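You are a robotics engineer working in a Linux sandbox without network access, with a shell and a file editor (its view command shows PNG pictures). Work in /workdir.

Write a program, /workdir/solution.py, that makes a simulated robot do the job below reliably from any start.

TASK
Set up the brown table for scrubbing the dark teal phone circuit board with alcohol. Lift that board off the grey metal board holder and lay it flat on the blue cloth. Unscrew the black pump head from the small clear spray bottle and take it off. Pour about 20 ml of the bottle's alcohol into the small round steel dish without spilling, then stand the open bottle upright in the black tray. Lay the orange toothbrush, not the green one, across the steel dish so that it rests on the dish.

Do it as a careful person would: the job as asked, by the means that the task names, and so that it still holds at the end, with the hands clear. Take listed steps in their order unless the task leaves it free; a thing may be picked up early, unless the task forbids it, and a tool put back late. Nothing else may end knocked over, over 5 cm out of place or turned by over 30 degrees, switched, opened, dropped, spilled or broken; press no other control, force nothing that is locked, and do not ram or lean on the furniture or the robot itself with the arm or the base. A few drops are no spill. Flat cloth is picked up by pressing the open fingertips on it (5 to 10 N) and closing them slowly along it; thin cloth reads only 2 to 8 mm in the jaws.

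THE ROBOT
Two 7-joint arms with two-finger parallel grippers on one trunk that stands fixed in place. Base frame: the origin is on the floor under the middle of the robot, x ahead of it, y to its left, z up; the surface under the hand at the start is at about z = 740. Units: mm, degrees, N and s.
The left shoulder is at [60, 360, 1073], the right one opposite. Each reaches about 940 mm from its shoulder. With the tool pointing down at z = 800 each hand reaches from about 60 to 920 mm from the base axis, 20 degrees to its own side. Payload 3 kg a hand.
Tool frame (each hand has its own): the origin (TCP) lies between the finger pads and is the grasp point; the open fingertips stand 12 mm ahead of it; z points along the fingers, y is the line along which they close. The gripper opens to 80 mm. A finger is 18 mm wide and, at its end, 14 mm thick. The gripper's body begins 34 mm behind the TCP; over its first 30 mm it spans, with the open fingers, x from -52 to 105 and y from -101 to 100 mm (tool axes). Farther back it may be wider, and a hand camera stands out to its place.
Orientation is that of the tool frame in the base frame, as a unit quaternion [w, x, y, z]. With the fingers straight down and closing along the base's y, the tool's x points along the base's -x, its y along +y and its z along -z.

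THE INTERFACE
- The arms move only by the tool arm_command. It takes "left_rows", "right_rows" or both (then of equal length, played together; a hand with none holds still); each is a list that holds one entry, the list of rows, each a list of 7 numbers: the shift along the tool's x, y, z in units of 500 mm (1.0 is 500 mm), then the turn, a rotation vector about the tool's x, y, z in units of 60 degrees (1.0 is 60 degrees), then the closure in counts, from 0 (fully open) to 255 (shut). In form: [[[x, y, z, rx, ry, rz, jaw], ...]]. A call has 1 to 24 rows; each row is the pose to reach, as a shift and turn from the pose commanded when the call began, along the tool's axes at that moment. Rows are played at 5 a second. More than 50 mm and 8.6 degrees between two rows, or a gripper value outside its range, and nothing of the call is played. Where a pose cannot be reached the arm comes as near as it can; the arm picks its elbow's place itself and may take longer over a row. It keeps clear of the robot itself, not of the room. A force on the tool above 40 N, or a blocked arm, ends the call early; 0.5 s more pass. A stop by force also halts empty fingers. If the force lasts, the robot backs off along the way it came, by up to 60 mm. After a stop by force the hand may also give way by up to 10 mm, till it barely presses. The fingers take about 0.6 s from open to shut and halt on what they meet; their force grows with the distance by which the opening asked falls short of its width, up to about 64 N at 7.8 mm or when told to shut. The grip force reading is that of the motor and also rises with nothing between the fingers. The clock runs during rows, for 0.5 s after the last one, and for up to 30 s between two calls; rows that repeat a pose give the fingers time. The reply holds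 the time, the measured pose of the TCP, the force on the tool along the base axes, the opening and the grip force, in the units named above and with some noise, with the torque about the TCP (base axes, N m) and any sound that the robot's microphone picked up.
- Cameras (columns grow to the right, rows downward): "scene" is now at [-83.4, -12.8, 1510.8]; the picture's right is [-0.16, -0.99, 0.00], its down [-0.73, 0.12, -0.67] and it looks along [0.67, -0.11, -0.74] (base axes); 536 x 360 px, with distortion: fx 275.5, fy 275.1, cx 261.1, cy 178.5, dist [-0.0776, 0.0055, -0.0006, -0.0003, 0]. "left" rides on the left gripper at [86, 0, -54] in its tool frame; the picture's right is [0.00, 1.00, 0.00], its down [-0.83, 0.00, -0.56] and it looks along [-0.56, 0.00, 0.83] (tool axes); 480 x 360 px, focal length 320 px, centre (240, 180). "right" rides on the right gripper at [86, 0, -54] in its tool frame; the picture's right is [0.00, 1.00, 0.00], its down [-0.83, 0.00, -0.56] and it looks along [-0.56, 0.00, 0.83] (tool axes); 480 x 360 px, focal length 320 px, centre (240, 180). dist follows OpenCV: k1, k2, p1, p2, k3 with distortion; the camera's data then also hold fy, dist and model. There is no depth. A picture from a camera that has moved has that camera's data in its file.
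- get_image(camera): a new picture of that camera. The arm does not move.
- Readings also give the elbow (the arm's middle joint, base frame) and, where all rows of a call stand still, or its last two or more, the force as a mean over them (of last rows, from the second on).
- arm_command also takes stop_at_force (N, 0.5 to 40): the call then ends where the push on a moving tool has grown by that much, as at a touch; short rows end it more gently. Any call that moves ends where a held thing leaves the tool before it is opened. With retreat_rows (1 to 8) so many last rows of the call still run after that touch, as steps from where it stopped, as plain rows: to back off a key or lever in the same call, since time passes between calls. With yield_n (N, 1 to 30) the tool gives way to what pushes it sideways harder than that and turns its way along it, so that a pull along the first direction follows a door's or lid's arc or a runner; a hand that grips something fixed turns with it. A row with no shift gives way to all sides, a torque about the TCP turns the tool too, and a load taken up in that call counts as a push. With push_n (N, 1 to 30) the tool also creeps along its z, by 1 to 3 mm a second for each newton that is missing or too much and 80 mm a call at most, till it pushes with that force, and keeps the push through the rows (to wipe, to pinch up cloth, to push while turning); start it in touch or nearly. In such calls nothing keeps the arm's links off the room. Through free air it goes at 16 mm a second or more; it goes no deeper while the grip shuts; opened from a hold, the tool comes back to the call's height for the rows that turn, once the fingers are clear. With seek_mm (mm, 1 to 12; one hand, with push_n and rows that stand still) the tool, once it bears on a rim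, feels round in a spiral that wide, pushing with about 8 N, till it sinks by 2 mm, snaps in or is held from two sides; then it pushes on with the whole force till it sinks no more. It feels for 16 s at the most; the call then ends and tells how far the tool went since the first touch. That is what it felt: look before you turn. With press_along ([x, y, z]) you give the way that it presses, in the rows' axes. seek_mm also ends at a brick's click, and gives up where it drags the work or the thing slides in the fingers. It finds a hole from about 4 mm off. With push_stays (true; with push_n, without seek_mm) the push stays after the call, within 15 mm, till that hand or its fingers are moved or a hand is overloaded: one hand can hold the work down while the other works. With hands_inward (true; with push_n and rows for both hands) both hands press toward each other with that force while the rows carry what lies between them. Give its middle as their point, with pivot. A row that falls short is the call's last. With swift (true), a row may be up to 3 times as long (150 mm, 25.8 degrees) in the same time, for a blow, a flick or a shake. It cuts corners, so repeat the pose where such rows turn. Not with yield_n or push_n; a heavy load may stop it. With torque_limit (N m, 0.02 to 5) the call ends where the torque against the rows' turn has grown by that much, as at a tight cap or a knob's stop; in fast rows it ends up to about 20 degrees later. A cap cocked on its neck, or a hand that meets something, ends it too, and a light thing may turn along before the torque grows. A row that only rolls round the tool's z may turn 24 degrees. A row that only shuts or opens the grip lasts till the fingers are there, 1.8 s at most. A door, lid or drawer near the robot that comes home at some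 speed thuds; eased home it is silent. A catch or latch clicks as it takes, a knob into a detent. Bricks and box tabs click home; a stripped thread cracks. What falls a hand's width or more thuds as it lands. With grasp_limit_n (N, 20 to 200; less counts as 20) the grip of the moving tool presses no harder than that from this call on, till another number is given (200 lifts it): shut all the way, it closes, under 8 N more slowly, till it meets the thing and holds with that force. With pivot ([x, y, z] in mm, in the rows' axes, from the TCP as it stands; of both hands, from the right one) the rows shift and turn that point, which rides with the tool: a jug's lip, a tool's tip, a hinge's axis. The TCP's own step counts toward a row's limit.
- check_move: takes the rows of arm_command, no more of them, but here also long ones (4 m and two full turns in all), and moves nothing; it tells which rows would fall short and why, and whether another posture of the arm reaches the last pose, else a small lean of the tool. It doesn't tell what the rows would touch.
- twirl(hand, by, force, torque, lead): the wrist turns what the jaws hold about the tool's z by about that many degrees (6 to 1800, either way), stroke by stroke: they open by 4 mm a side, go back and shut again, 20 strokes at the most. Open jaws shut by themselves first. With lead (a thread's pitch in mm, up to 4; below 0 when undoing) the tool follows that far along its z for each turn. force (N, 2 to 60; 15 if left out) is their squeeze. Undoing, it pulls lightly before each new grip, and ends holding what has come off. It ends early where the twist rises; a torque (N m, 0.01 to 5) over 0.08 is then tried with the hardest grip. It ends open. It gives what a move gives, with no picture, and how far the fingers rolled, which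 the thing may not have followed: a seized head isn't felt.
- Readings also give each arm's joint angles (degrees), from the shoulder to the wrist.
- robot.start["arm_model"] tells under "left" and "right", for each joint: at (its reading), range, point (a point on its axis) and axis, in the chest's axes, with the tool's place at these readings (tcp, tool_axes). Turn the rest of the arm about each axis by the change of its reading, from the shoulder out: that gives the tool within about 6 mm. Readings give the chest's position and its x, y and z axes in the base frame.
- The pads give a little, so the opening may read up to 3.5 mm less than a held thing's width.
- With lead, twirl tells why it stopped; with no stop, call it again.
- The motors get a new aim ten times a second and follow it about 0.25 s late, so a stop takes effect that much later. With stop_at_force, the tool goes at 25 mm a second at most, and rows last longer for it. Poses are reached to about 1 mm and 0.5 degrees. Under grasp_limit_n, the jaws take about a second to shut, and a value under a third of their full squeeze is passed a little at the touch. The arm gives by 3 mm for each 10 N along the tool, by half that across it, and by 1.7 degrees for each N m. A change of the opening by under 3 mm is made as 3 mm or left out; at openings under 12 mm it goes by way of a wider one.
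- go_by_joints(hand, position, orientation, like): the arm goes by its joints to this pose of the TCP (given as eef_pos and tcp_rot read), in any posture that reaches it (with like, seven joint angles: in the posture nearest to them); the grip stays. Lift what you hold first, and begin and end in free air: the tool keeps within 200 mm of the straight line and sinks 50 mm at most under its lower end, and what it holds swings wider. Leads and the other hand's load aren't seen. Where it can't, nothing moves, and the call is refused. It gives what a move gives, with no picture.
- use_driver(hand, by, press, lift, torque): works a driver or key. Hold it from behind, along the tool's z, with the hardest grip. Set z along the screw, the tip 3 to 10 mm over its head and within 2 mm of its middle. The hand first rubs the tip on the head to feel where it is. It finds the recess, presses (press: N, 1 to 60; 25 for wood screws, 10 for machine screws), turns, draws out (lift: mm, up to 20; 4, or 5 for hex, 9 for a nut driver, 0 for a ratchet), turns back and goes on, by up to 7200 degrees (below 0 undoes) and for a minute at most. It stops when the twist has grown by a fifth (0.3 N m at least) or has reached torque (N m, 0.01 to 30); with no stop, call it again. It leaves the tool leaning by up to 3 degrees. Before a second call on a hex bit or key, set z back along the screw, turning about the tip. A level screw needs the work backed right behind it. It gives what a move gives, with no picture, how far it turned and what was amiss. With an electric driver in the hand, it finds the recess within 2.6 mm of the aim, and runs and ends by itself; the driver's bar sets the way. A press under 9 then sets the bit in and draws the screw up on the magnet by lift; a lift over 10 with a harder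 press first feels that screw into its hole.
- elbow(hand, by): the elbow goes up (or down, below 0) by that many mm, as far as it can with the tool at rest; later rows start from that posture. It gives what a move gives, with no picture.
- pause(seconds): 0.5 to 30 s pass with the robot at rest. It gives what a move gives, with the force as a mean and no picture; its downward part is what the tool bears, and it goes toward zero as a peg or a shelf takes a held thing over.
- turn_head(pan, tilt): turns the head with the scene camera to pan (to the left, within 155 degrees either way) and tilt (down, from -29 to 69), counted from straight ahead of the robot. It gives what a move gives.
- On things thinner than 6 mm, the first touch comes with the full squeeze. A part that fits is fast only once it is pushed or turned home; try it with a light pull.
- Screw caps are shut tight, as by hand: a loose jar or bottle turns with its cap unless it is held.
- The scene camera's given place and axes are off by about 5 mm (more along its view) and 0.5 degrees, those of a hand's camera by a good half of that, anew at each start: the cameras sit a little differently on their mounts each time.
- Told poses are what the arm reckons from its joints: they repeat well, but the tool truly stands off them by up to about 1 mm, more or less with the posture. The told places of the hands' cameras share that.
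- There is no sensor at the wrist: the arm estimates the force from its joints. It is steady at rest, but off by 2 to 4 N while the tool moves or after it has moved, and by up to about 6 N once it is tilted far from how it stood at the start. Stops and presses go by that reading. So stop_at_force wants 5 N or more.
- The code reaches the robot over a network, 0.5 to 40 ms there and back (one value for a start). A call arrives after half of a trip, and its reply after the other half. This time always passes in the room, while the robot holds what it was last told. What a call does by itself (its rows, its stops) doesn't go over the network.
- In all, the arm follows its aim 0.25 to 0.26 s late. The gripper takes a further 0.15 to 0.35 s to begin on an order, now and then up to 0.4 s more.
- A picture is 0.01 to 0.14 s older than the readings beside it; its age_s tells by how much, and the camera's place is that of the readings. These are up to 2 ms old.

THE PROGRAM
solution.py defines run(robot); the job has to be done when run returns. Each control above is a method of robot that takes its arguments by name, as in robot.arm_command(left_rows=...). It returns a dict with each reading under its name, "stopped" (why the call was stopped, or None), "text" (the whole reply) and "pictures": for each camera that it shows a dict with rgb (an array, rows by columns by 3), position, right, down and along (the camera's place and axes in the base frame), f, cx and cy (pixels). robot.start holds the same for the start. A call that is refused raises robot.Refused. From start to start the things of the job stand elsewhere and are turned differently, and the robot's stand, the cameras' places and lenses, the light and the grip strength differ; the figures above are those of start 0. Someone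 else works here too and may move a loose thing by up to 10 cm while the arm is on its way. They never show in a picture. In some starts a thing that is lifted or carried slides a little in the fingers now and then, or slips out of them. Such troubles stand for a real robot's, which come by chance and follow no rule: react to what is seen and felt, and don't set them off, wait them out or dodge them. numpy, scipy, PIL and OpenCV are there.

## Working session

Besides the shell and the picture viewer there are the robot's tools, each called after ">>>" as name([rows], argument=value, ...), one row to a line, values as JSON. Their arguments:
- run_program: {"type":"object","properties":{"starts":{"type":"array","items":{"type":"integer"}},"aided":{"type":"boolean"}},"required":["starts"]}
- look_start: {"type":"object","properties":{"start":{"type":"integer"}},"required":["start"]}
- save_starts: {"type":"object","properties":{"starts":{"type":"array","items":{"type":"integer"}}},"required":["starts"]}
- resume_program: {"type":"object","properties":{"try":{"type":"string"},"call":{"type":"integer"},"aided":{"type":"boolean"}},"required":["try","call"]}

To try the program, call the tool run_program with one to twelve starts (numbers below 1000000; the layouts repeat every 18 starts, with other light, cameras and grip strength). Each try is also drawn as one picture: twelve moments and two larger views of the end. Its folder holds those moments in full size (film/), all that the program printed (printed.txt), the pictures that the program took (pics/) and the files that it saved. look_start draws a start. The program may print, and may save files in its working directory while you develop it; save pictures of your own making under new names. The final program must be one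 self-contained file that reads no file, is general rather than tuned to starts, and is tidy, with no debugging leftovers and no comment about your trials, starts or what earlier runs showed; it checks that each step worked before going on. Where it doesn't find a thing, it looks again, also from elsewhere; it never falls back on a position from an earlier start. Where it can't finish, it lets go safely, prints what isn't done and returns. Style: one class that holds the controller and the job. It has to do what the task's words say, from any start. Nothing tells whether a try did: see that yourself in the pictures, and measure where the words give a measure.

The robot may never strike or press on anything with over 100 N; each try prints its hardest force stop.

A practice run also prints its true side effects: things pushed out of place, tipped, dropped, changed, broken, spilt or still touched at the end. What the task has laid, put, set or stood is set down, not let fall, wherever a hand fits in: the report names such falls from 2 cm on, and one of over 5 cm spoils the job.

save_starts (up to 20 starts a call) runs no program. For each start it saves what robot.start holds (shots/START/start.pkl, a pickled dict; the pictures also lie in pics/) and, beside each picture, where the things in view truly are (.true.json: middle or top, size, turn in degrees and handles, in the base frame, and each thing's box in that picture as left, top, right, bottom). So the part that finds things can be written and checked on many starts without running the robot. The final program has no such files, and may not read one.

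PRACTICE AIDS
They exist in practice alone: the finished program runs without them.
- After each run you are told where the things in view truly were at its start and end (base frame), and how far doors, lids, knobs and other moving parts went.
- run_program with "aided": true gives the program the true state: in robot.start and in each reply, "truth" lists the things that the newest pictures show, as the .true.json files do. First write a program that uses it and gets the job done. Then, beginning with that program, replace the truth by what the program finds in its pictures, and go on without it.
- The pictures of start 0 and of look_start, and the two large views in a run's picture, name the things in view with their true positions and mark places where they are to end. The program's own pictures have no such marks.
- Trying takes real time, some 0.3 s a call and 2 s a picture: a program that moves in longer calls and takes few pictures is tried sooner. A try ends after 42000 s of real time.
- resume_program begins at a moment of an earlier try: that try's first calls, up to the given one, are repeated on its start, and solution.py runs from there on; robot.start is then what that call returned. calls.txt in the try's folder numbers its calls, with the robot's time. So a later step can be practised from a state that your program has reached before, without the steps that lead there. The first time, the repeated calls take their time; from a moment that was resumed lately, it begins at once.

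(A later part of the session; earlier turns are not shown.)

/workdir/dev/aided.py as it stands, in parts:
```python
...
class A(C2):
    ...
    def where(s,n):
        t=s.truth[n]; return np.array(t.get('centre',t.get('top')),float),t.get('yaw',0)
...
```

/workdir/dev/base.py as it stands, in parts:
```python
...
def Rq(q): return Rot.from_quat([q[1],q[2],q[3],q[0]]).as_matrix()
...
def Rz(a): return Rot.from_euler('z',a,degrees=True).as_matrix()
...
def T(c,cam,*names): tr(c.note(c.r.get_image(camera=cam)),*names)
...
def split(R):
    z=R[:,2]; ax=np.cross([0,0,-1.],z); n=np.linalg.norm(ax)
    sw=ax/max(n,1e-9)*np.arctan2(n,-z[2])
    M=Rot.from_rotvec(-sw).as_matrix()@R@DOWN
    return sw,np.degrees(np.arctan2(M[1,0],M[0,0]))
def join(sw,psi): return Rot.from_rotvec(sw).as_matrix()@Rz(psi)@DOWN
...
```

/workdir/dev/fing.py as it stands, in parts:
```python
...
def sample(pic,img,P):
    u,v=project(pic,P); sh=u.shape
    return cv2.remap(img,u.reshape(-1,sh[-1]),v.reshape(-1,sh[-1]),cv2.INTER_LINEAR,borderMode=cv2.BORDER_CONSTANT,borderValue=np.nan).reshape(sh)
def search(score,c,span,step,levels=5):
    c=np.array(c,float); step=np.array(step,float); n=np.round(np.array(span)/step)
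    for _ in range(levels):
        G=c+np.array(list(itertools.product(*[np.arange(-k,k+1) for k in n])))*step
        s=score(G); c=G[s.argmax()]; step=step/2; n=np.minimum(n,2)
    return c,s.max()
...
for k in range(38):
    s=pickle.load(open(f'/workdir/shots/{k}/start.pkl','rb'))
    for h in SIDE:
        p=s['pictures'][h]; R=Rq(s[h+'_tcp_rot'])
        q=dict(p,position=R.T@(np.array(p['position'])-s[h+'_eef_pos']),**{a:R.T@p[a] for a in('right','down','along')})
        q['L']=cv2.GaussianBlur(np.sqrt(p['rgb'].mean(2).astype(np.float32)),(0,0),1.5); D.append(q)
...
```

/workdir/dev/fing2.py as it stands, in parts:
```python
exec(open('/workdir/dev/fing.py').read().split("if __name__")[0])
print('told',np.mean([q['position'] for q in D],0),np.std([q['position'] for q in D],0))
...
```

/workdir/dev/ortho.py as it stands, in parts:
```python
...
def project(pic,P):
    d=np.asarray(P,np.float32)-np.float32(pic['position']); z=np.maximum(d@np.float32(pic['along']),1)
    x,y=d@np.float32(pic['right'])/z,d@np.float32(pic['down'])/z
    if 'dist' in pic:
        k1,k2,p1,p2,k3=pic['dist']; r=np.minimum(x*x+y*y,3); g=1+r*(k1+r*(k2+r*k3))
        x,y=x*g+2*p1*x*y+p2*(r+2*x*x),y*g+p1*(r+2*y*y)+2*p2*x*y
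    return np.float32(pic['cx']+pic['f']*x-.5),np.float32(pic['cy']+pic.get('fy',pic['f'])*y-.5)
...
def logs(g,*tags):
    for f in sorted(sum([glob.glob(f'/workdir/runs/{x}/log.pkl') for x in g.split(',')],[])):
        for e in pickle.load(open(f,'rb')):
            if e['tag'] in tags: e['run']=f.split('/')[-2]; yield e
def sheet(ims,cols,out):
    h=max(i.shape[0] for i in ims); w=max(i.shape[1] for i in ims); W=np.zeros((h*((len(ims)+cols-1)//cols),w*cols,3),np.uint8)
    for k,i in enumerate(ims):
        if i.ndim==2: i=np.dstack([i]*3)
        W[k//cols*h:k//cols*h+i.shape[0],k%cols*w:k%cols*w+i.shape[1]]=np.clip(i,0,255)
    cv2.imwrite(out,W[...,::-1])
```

View /workdir/pics/m1.png

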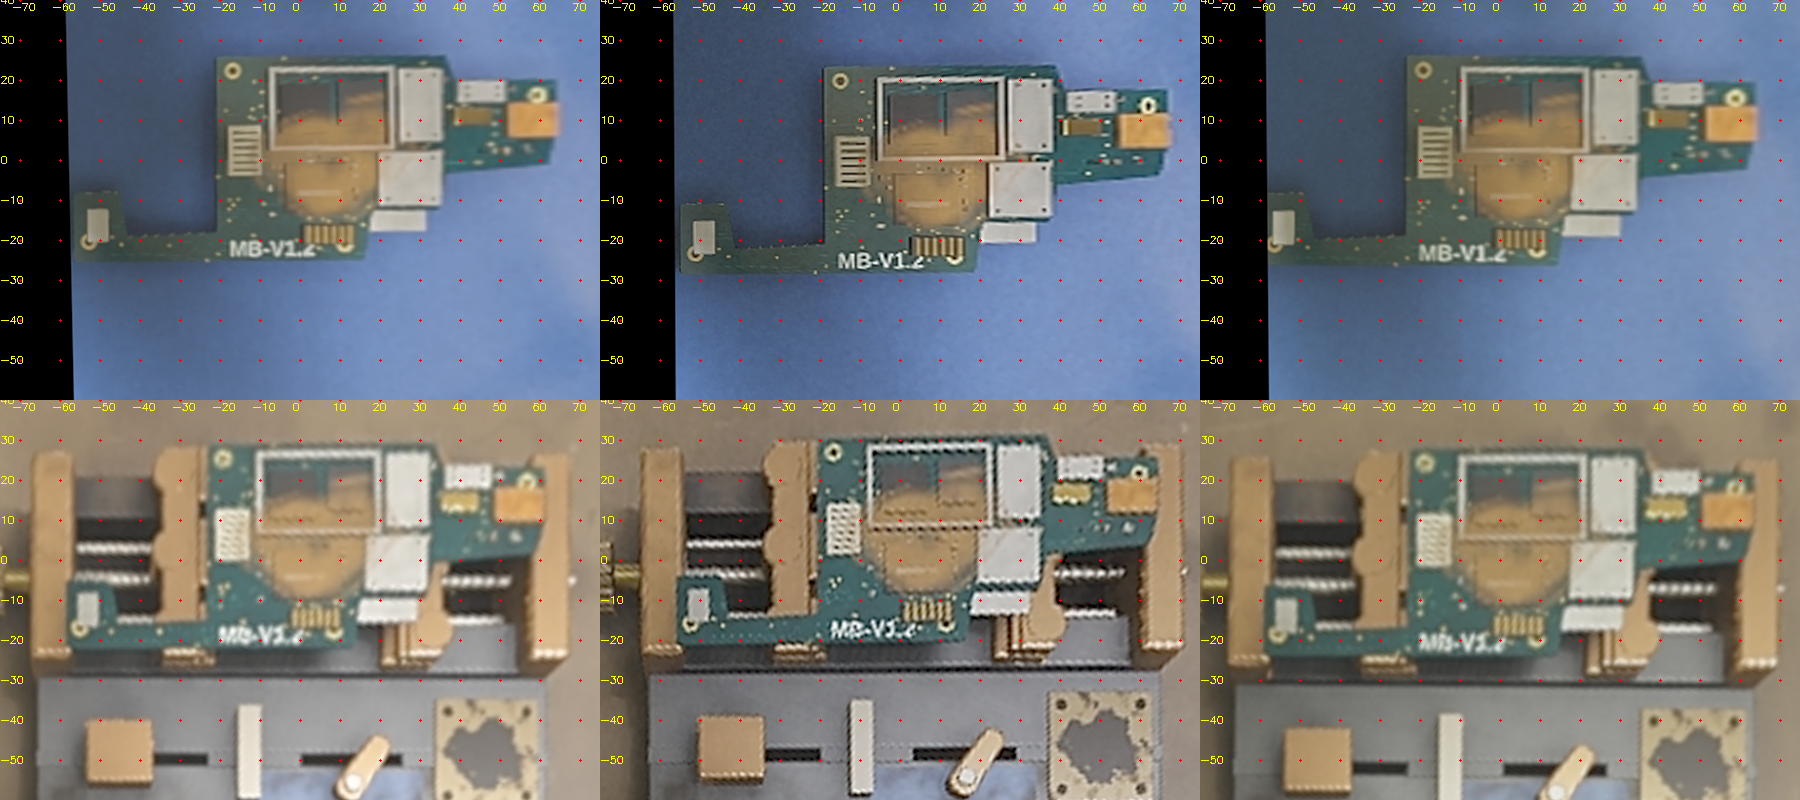

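```bash
cd /workdir; cat > dev/cal.py <<'E'
exec(open('/workdir/dev/fing.py').read().split("D=[]")[0])
PE=np.array([[[7.7,42.5,10],[7.7,47,10]],[[7.7,49.9,-5],[7.7,49.9,8]],[[4.7,47.2,-6.85],[-5.3,47.2,-6.85]]]); NN=np.array([(0,0,1),(0,1,0),(0,1,0)],float)
_c={}
def calib(k,h):
    if (k,h) in _c: return _c[k,h]
    s=pickle.load(open(f'/workdir/shots/{k}/start.pkl','rb')); p=s['pictures'][h]; R=Rq(s[h+'_tcp_rot'])
    q=dict(p,position=R.T@(np.array(p['position'])-s[h+'_eef_pos']),**{a:R.T@p[a] for a in('right','down','along')})
    L=cv2.GaussianBlur(np.sqrt(p['rgb'].mean(2).astype(np.float32)),(0,0),1.5); U=np.linspace(0,1,6)
    P=(PE[:,:1]+U[:,None]*(PE[:,1:]-PE[:,:1])).reshape(-1,3); N=np.repeat(NN,6,0)*.5; P=np.vstack([P,P*[1,-1,1]]); N=np.vstack([N,N*[1,-1,1]])
    def f(G):
        X=P-G[:,None,:3]; return np.nan_to_num(np.clip(sample(q,L,X+N)-sample(q,L,X-N),-1,3)).mean(1)
    _c[k,h]=search(f,[0,0,0],[10,8,11],[1,1,1],4)[0]; return _c[k,h]
def fixed(e):
    p=dict(e['pic']); h=e['cam']
    if h!='scene': p['position']=p['position']+Rq(e['state'][h+'_tcp_rot'])@calib(int(e['run'].split('start')[1]),h)
    return p
def rect(p,c,ax,ay,xr,yr,res,g=10):
    X,Y=np.meshgrid(np.arange(*xr,res),np.arange(yr[1],yr[0],-res)); P=c+X[...,None]*ax+Y[...,None]*ay; u,v=project(p,P); o=cv2.remap(p['rgb'],u,v,cv2.INTER_CUBIC)
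    o=np.uint8(255*(o/255.)**.7)
    for a in range(int(np.ceil(xr[0]/g))*g,xr[1],g):
        cv2.putText(o,str(a),(int((a-xr[0])/res)-8,10),0,.3,(255,255,0))
        for b in range(int(np.ceil(yr[0]/g))*g,yr[1],g): cv2.circle(o,(int((a-xr[0])/res),int((yr[1]-b)/res)),1,(255,0,0),-1); cv2.putText(o,str(b),(0,int((yr[1]-b)/res)+3),0,.3,(255,255,0))
    return o
E
python3 - <<'E'
exec(open('/workdir/dev/cal.py').read())
ims=[]
for e in list(logs('013_start2,013_start6','brush_far','brush_near'))+list(logs('013_start2,013_start6','brush_done')):
    t=e['truth']['toothbrush']; R=Rz(t['yaw']); ims.append(rect(fixed(e),np.array(t['centre']),R[:,0],R[:,1],(-100,100),(-22,22),.22))
sheet(ims,2,'/workdir/pics/m1.png'); a=cv2.imread('/workdir/pics/m1.png'); ims=[]
for e in list(logs('013_start2,013_start6','bottle_far','bottle_near'))+list(logs('013_start2,013_start6','cap_side_far','level0'))[::1]:
    p=fixed(e); c=np.array(e['truth']['small spray bottle']['centre'])-[0,0,52]; sd=np.cross(c-p['position'],[0,0,1.]); sd/=np.linalg.norm(sd)
    ims.append(rect(p,c,sd,np.array([0,0,1.]),(-25,25),(-10,150),.27))
sheet(ims,10,'/workdir/pics/m2.png'); b=cv2.imread('/workdir/pics/m2.png')
sheet([a[...,::-1],b[...,::-1]],1,'/workdir/pics/m1.png')
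E
```

```text
(no output)
```

View /workdir/pics/m1.png

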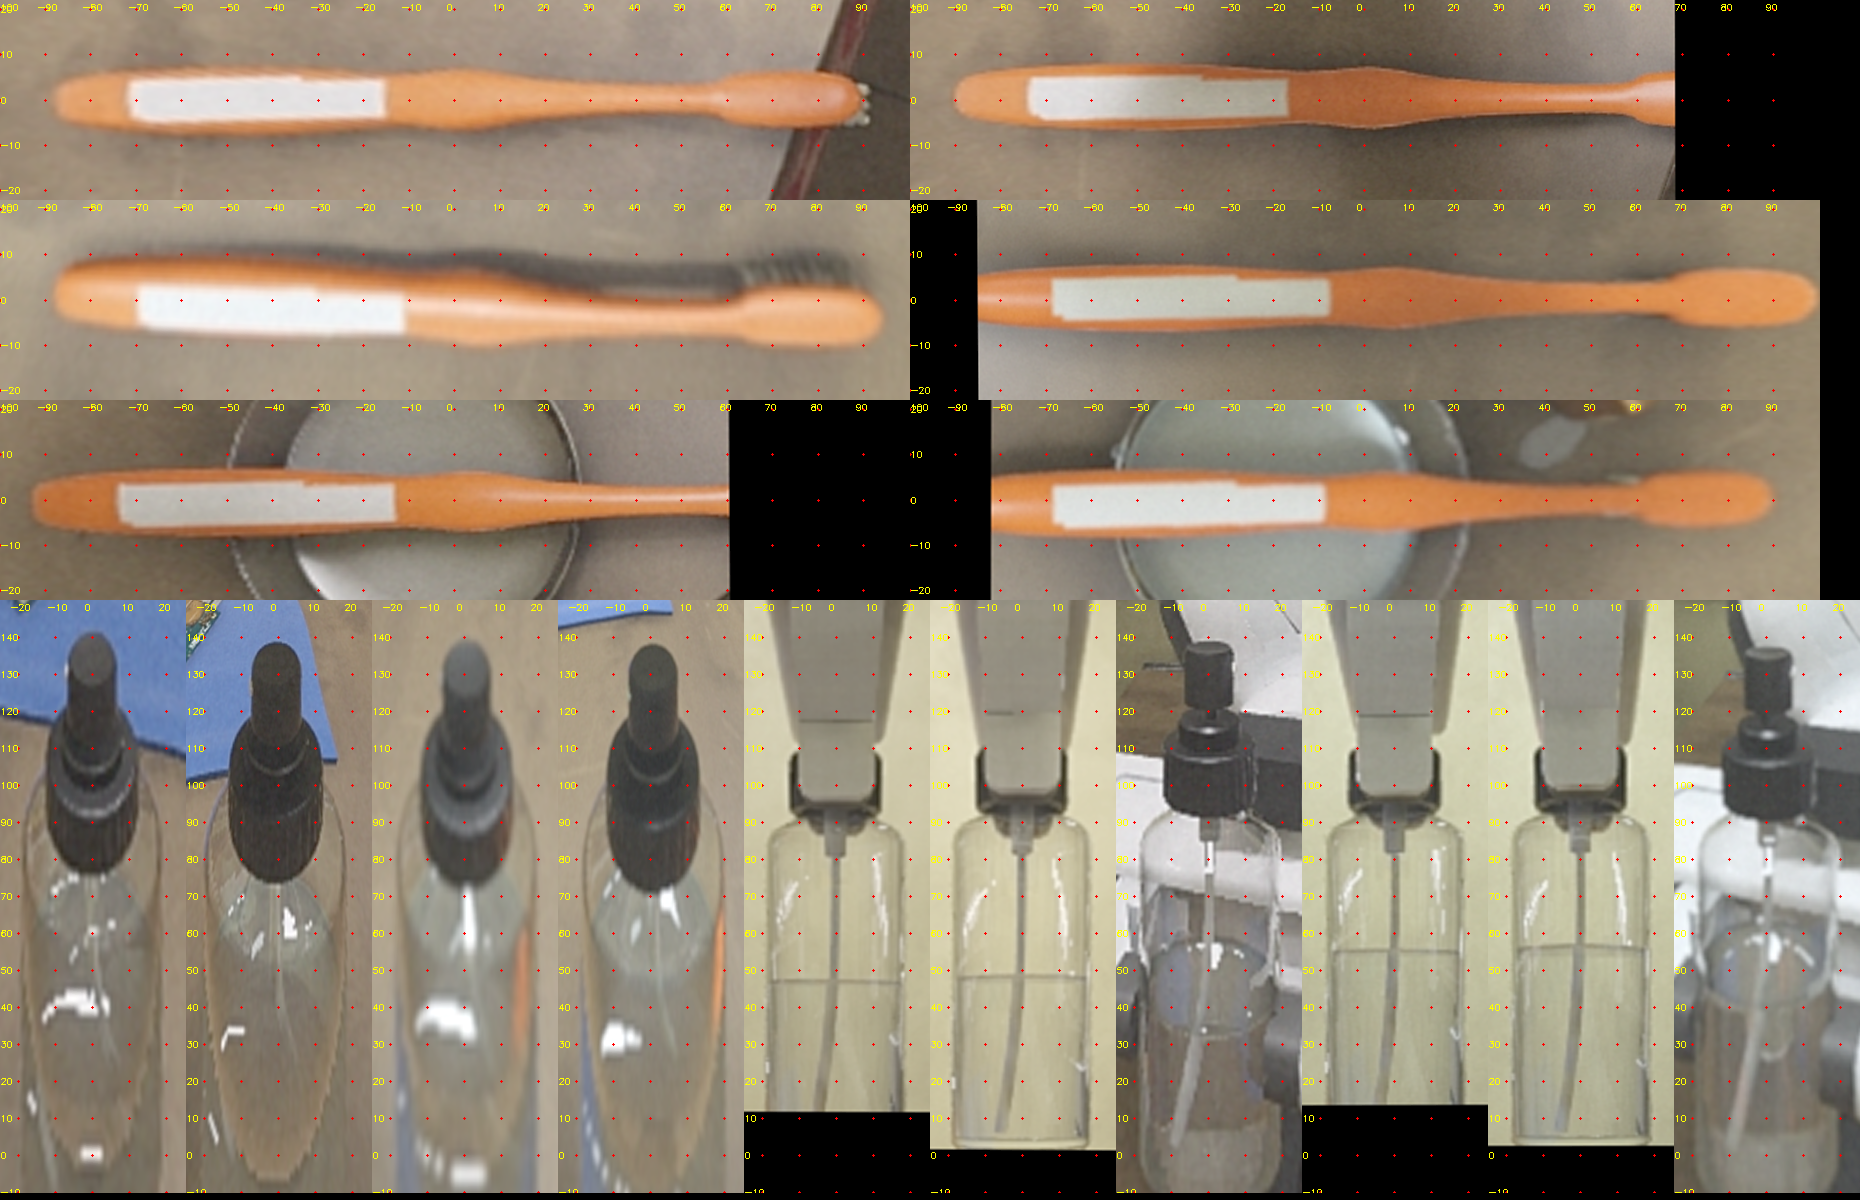

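```bash
cd /workdir; cat > dev/vis.py <<'E'
import itertools
import cv2
import numpy as np
from scipy.spatial.transform import Rotation

TABLE = 740.0
UP = np.array([0.0, 0.0, 1.0])
AREA = (280, 1080, -640, 560)


def turn(axis, angle):
    return Rotation.from_euler(axis, angle, degrees=True).as_matrix()


def edge(a, b, count, depth=9.0):
    """Marks along the line a-b: rows of point, outward normal (to the right of the line) and depth of the thing."""
    a, b = np.array(a, float), np.array(b, float)
    normal = np.cross(b - a, UP)
    normal /= np.linalg.norm(normal)
    return [[*(a + (b - a) * (k + 0.5) / count), *normal, depth] for k in range(count)]


def box(length, width, height, count):
    corners = [(x * length / 2, y * width / 2, height) for x, y in ((1, 1), (-1, 1), (-1, -1), (1, -1), (1, 1))]
    return [m for a, b in zip(corners, corners[1:]) for m in edge(a, b, count)]


def arc(radius, height, angles):
    return [[radius * c, radius * s, height, c, s, 0, radius / 2]
            for c, s in zip(np.cos(np.radians(angles)), np.sin(np.radians(angles)))]


def flanks(radius, heights):
    return [m for h in heights for m in arc(radius, h, (90, -90))]


BRUSH_WIDTH = ((-89, -83, -70, -40, -12, 2, 20, 50, 66, 82, 89), (2, 5, 6.5, 7, 6, 7, 4.5, 3.2, 5.6, 5.8, 2))
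BRUSH = [[x, side * w, 9 + x / 30, 0, side, 0, 1.2 if -73 < x < -11 else w]
         for x in np.arange(-84, 85, 8) for w in [np.interp(x, *BRUSH_WIDTH)] for side in (1, -1)]
BRUSH += [[x, y, z, way, 0, 0, 8] for x, z, way in ((-89, 6, -1), (-71, 11, 1), (-13, 13, -1), (89, 13, 1)) for y in (-1.5, 1.5)]
BOARD = [m for a, b, count, depth in (
    ((-23, 24), (-23, -17), 8, 2), ((-24, -18), (-46, -18), 4, 3), ((-58, -25), (-22, -25), 7, 3),
    ((-46, -18), (-47, -8), 2, 2), ((-47, -8), (-58, -8), 2, 2), ((-10, 10), (-10, 23), 3, 5),
    ((-12, 25), (-22, 25), 2, 7), ((-5, -16), (-10, -4), 3, 7), ((35, -4), (59, -1), 6, 4),
    ((34.5, 7), (34.5, -3), 3, 7), ((60, 6), (50, 6), 3, 3), ((-20, -4), (-12, -4), 0, 6), ((-12, -4), (-20, -4), 3, 6))
    for m in edge((*a, 0), (*b, 0), count, depth)]
CAP = (flanks(12.3, (98, 102, 106, 109)) + flanks(6.6, (124, 127, 130)) + arc(6.6, 131, range(-60, 61, 24))
       + arc(12.3, 95, range(110, 251, 20)))
# name: outline, colour cue, full contrast, step in yaw (0: round), range of yaw, least score
THINGS = {
    "board": (BOARD, "teal", 0.25, 10, 360, 0.5),
    "cloth": (box(186, 186, 4, 10), "blue", 0.7, 10, 90, 0.5),
    "bottle": (CAP, "black", 0.6, 0, 0, 0.5),
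    "dish": (arc(40, 19, range(0, 360, 8)), "grey", 0.2, 0, 0, 0.5),
    "tray": (box(150, 190, 10, 10), "black", 0.5, 9, 180, 0.5),
    "brush": (BRUSH, "orange", 0.4, 5, 360, 0.5),
}


class V:
    @staticmethod
    def project(pic, points):
        d = np.asarray(points, np.float32) - np.float32(pic["position"])
        z = np.maximum(d @ np.float32(pic["along"]), 1)
        x, y = d @ np.float32(pic["right"]) / z, d @ np.float32(pic["down"]) / z
        if "dist" in pic:
            k1, k2, p1, p2, k3 = np.float32(pic["dist"])
            r = np.minimum(x * x + y * y, 3)
            gain = 1 + r * (k1 + r * (k2 + r * k3))
            x, y = x * gain + 2 * p1 * x * y + p2 * (r + 2 * x * x), y * gain + p1 * (r + 2 * y * y) + 2 * p2 * x * y
        return np.float32(pic["cx"] + pic["f"] * x - 0.5), np.float32(pic["cy"] + pic.get("fy", pic["f"]) * y - 0.5)

    def sample(self, pic, image, points):
        u, v = self.project(pic, points)
        return cv2.remap(image, u, v, cv2.INTER_LINEAR, borderMode=cv2.BORDER_CONSTANT, borderValue=[np.nan] * 3)

    @staticmethod
    def cue(pic, name, blur=0.7):
        r, g, b = cv2.split(np.log(cv2.GaussianBlur(np.float32(pic["rgb"]), (0, 0), blur) + 10))
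        image = {"teal": np.minimum(g - r, g - b + 0.3), "blue": b - np.maximum(r, g),
                 "black": -g - 0.7 * np.abs(b - r), "grey": np.minimum(b - r, 0.1) + (g - r),
                 "orange": np.minimum(r - b, 1.8 * (g - b)), "light": g}[name]
        if "hidden" in pic:
            image[pic["hidden"]] = np.nan
        return image

    def contrast(self, pic, image, marks, poses, spread, full):
        """Share of the outline that shows, for each pose (x, y, z, yaw)."""
        point, normal = marks[:, :3], marks[:, 3:6]
        pairs = np.float32(np.vstack([point - normal * np.minimum(marks[:, 6:], spread), point + normal * spread]))
        scores = []
        for part in np.array_split(np.float32(poses), len(poses) // 8000 + 1):
            c, s = np.cos(np.radians(part[:, 3:])), np.sin(np.radians(part[:, 3:]))
            x, y, z = pairs.T
            placed = np.stack([c * x - s * y, s * x + c * y, z + 0 * c], -1) + part[:, None, :3]
            inner, outer = np.split(self.sample(pic, image, placed), 2, axis=1)
            step = (inner - outer) / full
            seen = np.isfinite(step).sum(1)
            scores.append(np.nansum(np.tanh(1.5 * np.maximum(step, -0.2)), 1) / np.maximum(seen, 0.4 * len(marks)))
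        return np.concatenate(scores)

    def spot(self, name, pic, near=None, reach=130, base=TABLE):
        marks, cue, full, yaw_step, yaw_range, least = THINGS[name]
        marks, image = np.array(marks, float), self.cue(pic, cue)
        x0, x1, y0, y1 = AREA if near is None else (near[0] - reach, near[0] + reach + 1, near[1] - reach, near[1] + reach + 1)
        step = 8 if name in ("cloth", "tray") else 4
        def score(poses, spread):
            if not yaw_step:
                away = poses[:, :2] - pic["position"][:2]
                poses[:, 3] = np.degrees(np.arctan2(away[:, 1], away[:, 0]))
            return self.contrast(pic, image, marks, poses, spread, full)
        grid = lambda *axes: np.stack(np.meshgrid(*axes), -1).reshape(-1, 4).astype(float)
        poses = grid(np.arange(x0, x1, step), np.arange(y0, y1, step), [base], [0])
        if yaw_step:
            local = self.sample(pic, image, poses[None, :, :3] + 8 * UP)[0] if len(poses) < 32000 else np.concatenate([self.sample(pic, image, p[None, :, :3] + 8 * UP)[0] for p in np.array_split(poses, 4)])
            n = len(np.arange(x0, x1, step))
            local = np.nan_to_num(local - np.nanmedian(local)).reshape(-1, n)
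            keep = cv2.dilate(local, np.ones((9, 9))).ravel() > 0.7 * full
            if near is not None and reach < 30: keep[:] = True
            poses = np.vstack([poses[keep] + [0, 0, 0, a] for a in range(0, yaw_range, yaw_step)])
        if not len(poses): return None, 0, 0
        s = score(poses, 1.3 * step)
        out = []
        pixel = None
        for _ in range(4):
            best = poses[s.argmax()]
            s = np.where(np.linalg.norm(poses[:, :2] - best[:2], axis=1) < 12, -1, s)
            pixel = np.linalg.norm(best[:3] - pic["position"]) / pic["f"]
            for k in (2, 4, 8, 16):
                d = np.arange(-3, 4) / k
                trial = best + grid(d * step, d * step, [0], d * yaw_step if yaw_step else [0])
                t = score(trial, max(2.6 * step / k, 1.5 * pixel, 3 if step > 4 else 1))
                best = trial[t.argmax()]
            out.append((t.max(), best))
        out.sort(key=lambda o: -o[0])
        rival = max([o[0] for o in out if np.linalg.norm(o[1][:2] - out[0][1][:2]) > 25] + [0])
        return out[0][1], out[0][0], rival
E
cat > dev/ev.py <<'E'
exec(open('/workdir/dev/cal.py').read()); exec(open('/workdir/dev/vis.py').read())
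import sys,time
NAME=dict(board='phone mainboard',cloth='microfibre cloth',bottle='small spray bottle',dish='steel parts dish',tray='black board tray',brush='toothbrush')
v=V()
def hidden(p,gap):
    m=np.zeros((360,480),np.uint8)
    m[262:]=1
    return m>0
def ev(name,runs,*tags,show=None):
    ims=[]
    for tag in tags:
        out=[];t0=time.time()
        for e in logs(runs,tag):
            p=fixed(e); t=e['truth'][NAME[name]]; c=np.array(t.get('centre',t.get('top')),float)
            if e['cam']!='scene': p['hidden']=hidden(p,0)
            base=c[2]-.5 if name=='board' else TABLE
            b,s,r=v.spot(name,p,None if e['cam']=='scene' else c+[7,-5,0],base=base)
            if b is None: out.append('none'); continue
            yr=THINGS[name][4]; dy=(b[3]-t.get('yaw',0)+yr/2)%yr-yr/2 if yr else 0
            out.append(f"{b[0]-c[0]:.1f},{b[1]-c[1]:.1f}"+(f",{dy:.0f}" if yr else '')+f"({s:.2f}/{r:.2f})")
            if show:
                im=p['rgb'].copy(); u,w=v.project(p,np.array(THINGS[name][0])[:,:3]@turn('z',b[3]).T+b[:3])
                for a,bb in zip(u,w): cv2.circle(im,(int(round(a)),int(round(bb))),0,(255,0,255),-1)
                ims.append(im)
        print(name,tag,' '.join(out),f'{(time.time()-t0)/len(out):.1f}s')
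    if show: sheet(ims,4,show)
E
python3 - <<'E'
exec(open('/workdir/dev/ev.py').read())
R='012*,013*'
for n in NAME: ev(n,R,'survey')
ev('board',R,'board_far','board_near','board_pre','board_done'); ev('bottle',R,'bottle_far','bottle_near'); ev('dish',R,'dish_left','brushdish_far'); ev('brush',R,'brush_far','brush_near','brush_pre'); ev('tray',R,'tray_far','tray_near'); ev('cloth',R,'cloth_far')
E
```

```text
board survey 140.5,-744.2,-109(0.44/0.44) 12.8,7.5,-2(0.50/0.47) -7.5,-2.8,-2(0.49/0.47) -12.0,6.0,-1(0.53/0.42) 195.0,-780.2,12(0.52/0.49) 6.0,-12.0,-1(0.54/0.52) -11.0,-6.0,-2(0.66/0.58) 0.9s
cloth survey -6.0,0.0,1(0.72/0.00) 11.0,1.5,0(0.59/0.00) -6.0,0.0,1(0.67/0.00) -9.0,8.0,1(0.63/0.00) -3.5,3.5,1(0.68/0.00) 14.0,-13.0,1(0.66/0.00) -10.5,-5.5,1(0.77/0.00) 0.1s
bottle survey -7.2,3.0(0.93/0.72) 6.0,1.8(0.94/0.71) -8.2,0.8(0.95/0.81) -8.0,8.0(0.95/0.85) -3.2,3.0(0.90/0.88) 9.2,-12.2(0.96/0.75) -12.0,-4.2(0.94/0.82) 0.1s
dish survey 184.5,-569.8(0.94/0.93) 345.8,-659.2(0.91/0.91) 264.8,-587.5(0.94/0.93) 220.8,674.2(0.93/0.91) 361.8,-486.2(0.94/0.88) 272.5,-634.2(0.96/0.94) 111.2,-697.0(0.95/0.90) 0.2s
tray survey -7.5,7.5,-1(0.85/0.50) 6.0,-1.5,0(0.68/0.51) -10.5,3.5,0(0.68/0.43) -7.5,10.0,1(0.78/0.53) -3.5,4.0,0(0.77/0.00) 7.5,-13.0,-0(0.63/0.49) -12.0,-4.0,1(0.81/0.47) 0.3s
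brush survey -419.2,-211.0,48(0.45/0.45) -0.2,3.2,3(0.41/0.35) -7.8,2.0,3(0.36/0.27) -7.2,9.5,3(0.43/0.43) -5.2,5.0,3(0.43/0.37) -244.8,-285.5,-151(0.44/0.43) -15.2,-3.8,-1(0.44/0.44) 0.2s
board board_far 0.2,2.0,0(0.81/0.36) 0.2,2.0,0(0.83/0.37) 1.5,1.0,1(0.84/0.42) 1.5,1.2,1(0.85/0.37) -0.2,0.5,0(0.85/0.37) 2.5,1.8,1(0.81/0.37) 0.0,1.0,1(0.84/0.37) 0.1s
board board_near -0.2,0.5,-1(0.74/0.31) -0.5,-0.5,-1(0.71/0.32) -0.5,-1.0,0(0.78/0.44) 0.2,-0.2,-1(0.75/0.37) -0.2,-0.5,-1(0.76/0.36) 0.8,0.2,0(0.73/0.32) -0.8,-0.8,0(0.74/0.35) 0.1s
board board_pre 0.2,0.2,1(0.66/0.36) 0.2,0.0,1(0.65/0.37) 0.2,-1.8,1(0.68/0.38) 1.5,-1.5,1(0.64/0.38) -4.5,35.2,-3(0.44/0.31) 1.5,-0.5,1(0.63/0.38) 0.2,-0.8,1(0.66/0.32) 0.1s
board board_done -1.2,1.2,-1(0.71/0.41) -1.2,1.2,0(0.63/0.38) -1.2,-0.5,-0(0.68/0.44) -0.2,0.5,0(0.62/0.39) -1.5,-0.2,0(0.52/0.37) -0.2,1.0,-0(0.65/0.41) -2.8,-0.2,0(0.57/0.37) 0.1s
bottle bottle_far -1.5,0.0(0.88/0.49) 1.8,0.2(0.94/0.50) -1.2,0.2(0.96/0.45) 1.2,-0.5(0.95/0.46) 0.5,0.8(0.93/0.30) -0.8,-0.5(0.94/0.40) 0.8,-0.5(0.95/0.46) 0.0s
bottle bottle_near -0.2,-0.2(0.96/0.25) 0.5,0.8(0.94/0.33) -0.2,0.5(0.97/0.36) 0.0,-0.8(0.98/0.00) -0.2,-0.2(0.96/0.00) -0.5,-0.5(0.97/0.00) 0.5,-0.5(0.97/0.00) 0.0s
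dish dish_left 2.0,2.2(0.71/0.48) 0.5,1.0(0.72/0.36) 0.0,0.2(0.78/0.51) 0.8,-1.0(0.75/0.28) -0.2,1.2(0.74/0.32) 2.2,0.5(0.71/0.41) 0.0,1.5(0.71/0.51) 0.0s
dish brushdish_far -0.5,-0.5(0.57/0.46) 145.0,66.8(0.64/0.63) -1.2,-0.5(0.80/0.54) 0.5,-1.2(0.63/0.00) -1.2,-0.5(0.66/0.00) -0.5,-0.8(0.48/0.46) 1.5,-0.5(0.69/0.42) 0.0s
brush brush_far 0.8,0.2,0(0.65/0.54) -1.0,0.0,0(0.75/0.64) -0.2,0.2,1(0.61/0.39) 0.5,-0.5,0(0.73/0.62) -1.0,1.5,1(0.71/0.63) 0.5,1.8,-1(0.57/0.39) 1.2,0.5,-1(0.61/0.41) 0.1s
brush brush_near 0.5,1.8,0(0.98/0.83) -71.5,-26.2,180(0.97/0.97) -1.2,0.0,-0(0.98/0.96) -0.2,-1.2,0(0.97/0.95) 0.8,0.5,-0(0.95/0.93) -0.8,1.2,-0(0.97/0.88) 1.8,3.2,0(0.90/0.47) 0.1s
brush brush_pre 0.2,1.0,0(0.99/0.90) -71.8,-26.0,180(0.93/0.92) -5.8,-6.0,2(0.58/0.58) -7.5,-2.0,2(0.79/0.73) -80.2,-16.0,175(0.43/0.29) -0.8,1.0,-0(0.97/0.87) 3.5,-16.5,180(0.54/0.52) 0.1s
tray tray_far -3.0,-26.5,-88(0.66/0.00) 0.5,-1.5,-0(0.99/0.79) 0.0,1.5,-1(0.73/0.63) 1.5,-3.0,1(0.94/0.79) 3.5,1.0,-0(0.95/0.54) -0.5,-1.0,2(0.78/0.61) 8.5,2.5,-3(0.80/0.55) 0.1s
tray tray_near 1.5,-1.0,0(0.85/0.69) 5.5,0.0,1(0.80/0.68) 108.5,-124.5,-63(0.67/0.59) 4.0,-1.0,1(0.84/0.52) 6.5,2.5,0(0.88/0.62) 3.5,0.5,-2(0.77/0.67) 3.5,-0.5,2(0.81/0.67) 0.1s
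cloth cloth_far none none none none none none none 0.0s
```

```bash
cd /workdir; python3 - <<'E'
exec(open('/workdir/dev/ev.py').read())
R='012*,013*'
def lg(p): return np.log(cv2.GaussianBlur(np.float32(p['rgb']),(0,0),.7)+10)
def f3(x): return np.stack([x[...,0]-x[...,1],x[...,2]-x[...,1],x[...,1]],-1)
ref={}
G=np.stack(np.meshgrid(np.arange(400,950,10),np.arange(-450,600,10),[740]),-1)[:,:,0]
for e in logs(R,'survey','board_far','bottle_far'):
    s=f3(v.sample(e['pic'],lg(e['pic']),G)); ref[e['run'],e['cam']]=np.nanmedian(s.reshape(-1,3),0)
A=np.array(list(ref.values())); print('table',A.mean(0).round(2),A.std(0).round(2),A.min(0).round(2),A.max(0).round(2))
def st(label,name,pts,*tags):
    for tag in tags:
        o=[]
        for e in logs(R,tag):
            p=fixed(e); t=e['truth'][NAME[name]]; c=np.array(t.get('centre',t.get('top')),float)
            if e['cam']=='scene':
                b=v.spot('cloth',p)[0]; c[:2]+=b[:2]-e['truth'][NAME['cloth']]['centre'][:2]
            P=np.array(pts,float)@Rz(t.get('yaw',0)).T+c
            o.append(np.nanmedian(f3(v.sample(p,lg(p),P[None]))[0],0)-ref[e['run'],e['cam']])
        o=np.array(o); print(label,tag,np.nanmean(o,0).round(2),np.nanmin(o,0).round(2),np.nanmax(o,0).round(2))
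ring=lambda r,z:[(r*np.cos(a),r*np.sin(a),z) for a in np.arange(0,6.28,.3)]
st('teal','board',[(-16,16,0),(-16,-10,0),(-10,-14,0),(45,1,0),(-35,-22,0)],'survey','board_far','board_near','board_done')
st('cloth','cloth',ring(50,0),'survey','cloth_far')
st('tray','tray',ring(40,0),'survey','tray_far')
st('cap','bottle',ring(3,55),'survey','bottle_far','bottle_near')
st('dishmid','dish',ring(15,5),'survey','dish_left','brushdish_far')
st('dishrim','dish',ring(36,10),'survey','dish_left','brushdish_far')
st('dishout','dish',ring(45,10),'survey','dish_left','brushdish_far')
st('orange','brush',[(x,0,3) for x in (-80,0,10,20,70)],'survey','brush_far','brush_near')
st('label','brush',[(x,0,3) for x in (-60,-40,-25)],'survey','brush_far','brush_near')
st('brushout','brush',[(x,y,3) for x in (-60,-40,-25,0,30) for y in(-14,14)],'survey','brush_far','brush_near')
E
```

```text
table [ 0.15 -0.21  4.79] [0.03 0.03 0.08] [ 0.1  -0.29  4.64] [ 0.22 -0.16  4.94]
teal survey [-0.2   0.09 -0.23] [-0.31  0.01 -0.28] [-0.12  0.13 -0.17]
teal board_far [-0.45  0.18 -0.29] [-0.51  0.16 -0.35] [-0.41  0.2  -0.26]
teal board_near [-0.23  0.18 -0.05] [-0.26  0.15 -0.17] [-0.2   0.19  0.08]
teal board_done [-0.3   0.09 -0.42] [-0.35  0.07 -0.52] [-0.26  0.11 -0.31]
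cloth survey [-0.4   0.59  0.1 ] [-0.41  0.57  0.08] [-0.39  0.61  0.12]
cloth cloth_far [-0.47  0.62 -0.13] [-0.48  0.61 -0.21] [-0.46  0.63 -0.06]
tray survey [-0.15  0.23 -0.21] [-0.15  0.22 -0.27] [-0.15  0.25 -0.13]
tray tray_far [-0.14  0.17 -0.44] [-0.14  0.15 -0.66] [-0.12  0.2  -0.07]
cap survey [-0.12  0.21 -0.83] [-0.19  0.15 -0.97] [-0.07  0.32 -0.74]
cap bottle_far [-0.12  0.18 -0.92] [-0.14  0.17 -0.98] [-0.11  0.2  -0.84]
cap bottle_near [-0.12  0.16 -1.06] [-0.14  0.13 -1.17] [-0.12  0.19 -0.94]
dishmid survey [-0.13  0.15  0.35] [-0.14  0.12  0.14] [-0.11  0.19  0.55]
dishmid dish_left [-0.12  0.15  0.48] [-0.13  0.13  0.34] [-0.12  0.16  0.6 ]
dishmid brushdish_far [ 0.08 -0.11  0.17] [-0.15 -0.52 -0.07] [0.48 0.11 0.28]
dishrim survey [-0.09  0.08 -0.09] [-0.1   0.06 -0.13] [-0.07  0.09 -0.02]
dishrim dish_left [-0.1   0.07  0.14] [-0.11  0.05 -0.08] [-0.09  0.1   0.32]
dishrim brushdish_far [-0.1   0.03 -0.18] [-0.11  0.   -0.24] [-0.08  0.07 -0.1 ]
dishout survey [-0.03  0.04 -0.06] [-0.04  0.02 -0.12] [-0.02  0.06  0.01]
dishout dish_left [-0.   -0.03  0.07] [-0.01 -0.04 -0.08] [ 0.   -0.    0.19]
dishout brushdish_far [-0.   -0.01 -0.23] [-0.01 -0.04 -0.39] [ 0.01  0.03 -0.12]
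orange survey [ 0.2  -0.11  0.19] [ 0.18 -0.14 -0.01] [ 0.24 -0.09  0.3 ]
orange brush_far [ 0.22 -0.21  0.37] [ 0.08 -0.29  0.29] [ 0.29 -0.03  0.5 ]
orange brush_near [ 0.5  -0.46 -0.17] [ 0.4  -0.5  -0.35] [ 0.54 -0.42  0.07]
label survey [-0.04  0.12  0.46] [-0.07  0.09 -0.  ] [0.02 0.15 0.61]
label brush_far [-0.13  0.19  0.72] [-0.14  0.17  0.64] [-0.11  0.21  0.79]
label brush_near [-0.11  0.1   0.45] [-0.12  0.05  0.36] [-0.1   0.16  0.62]
brushout survey [0.05 0.01 0.02] [ 0.02 -0.02 -0.17] [0.1  0.04 0.11]
brushout brush_far [0.   0.01 0.07] [-0.01 -0.04 -0.03] [0.02 0.03 0.21]
brushout brush_near [ 0.01 -0.03 -0.28] [ 0.   -0.09 -0.34] [ 0.03 -0.   -0.19]
```

```bash
cd /workdir; python3 - <<'E'
exec(open('/workdir/dev/cal.py').read())
ims=[]
for e in logs('014*,015*,016*,017*','level1'):
    p=fixed(e); c=np.array(e['truth']['small spray bottle']['centre'])-[0,0,52]; sd=np.cross(c-p['position'],[0,0,1.]); sd/=np.linalg.norm(sd)
    ims.append(rect(p,c,sd,np.array([0,0,1.]),(-30,30),(-15,112),.25))
for e in list(logs('013_start3,013_start5','neck_near','tray_done')):
    ims.append(cv2.resize(e['pic']['rgb'][:,150:330],None,fx=1.33,fy=1.4))
sheet(ims,8,'/workdir/pics/m1.png'); a=cv2.imread('/workdir/pics/m1.png'); ims=[]
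for e in list(logs('013_start2,013_start3','left_held'))[1::]+list(logs('013_start3,013_start6,013_start7','dish_left')):
    p=fixed(e); R=Rq(e['state']['left_tcp_rot']); o=np.array(e['state']['left_eef_pos']); im=cv2.resize(p['rgb'][150:,120:360],None,fx=2,fy=2)
    for x in (37,30,20):
        u,v=project(p,o+np.array([(x,19*np.cos(t),19*np.sin(t)) for t in np.arange(0,6.28,.2)])@R.T)
        for aa,b in zip(u,v): cv2.circle(im,(int((aa-120)*2+1),int((b-150)*2+1)),1 if x==37 else 0,(255,0,0),-1)
    ims.append(im)
sheet(ims,4,'/workdir/pics/m2.png'); b=cv2.imread('/workdir/pics/m2.png')
W=np.zeros((a.shape[0]+b.shape[0],1920,3),np.uint8); W[:a.shape[0],:a.shape[1]]=a; W[a.shape[0]:]=b; cv2.imwrite('/workdir/pics/m1.png',W)
E
```

```text
(no output)
```

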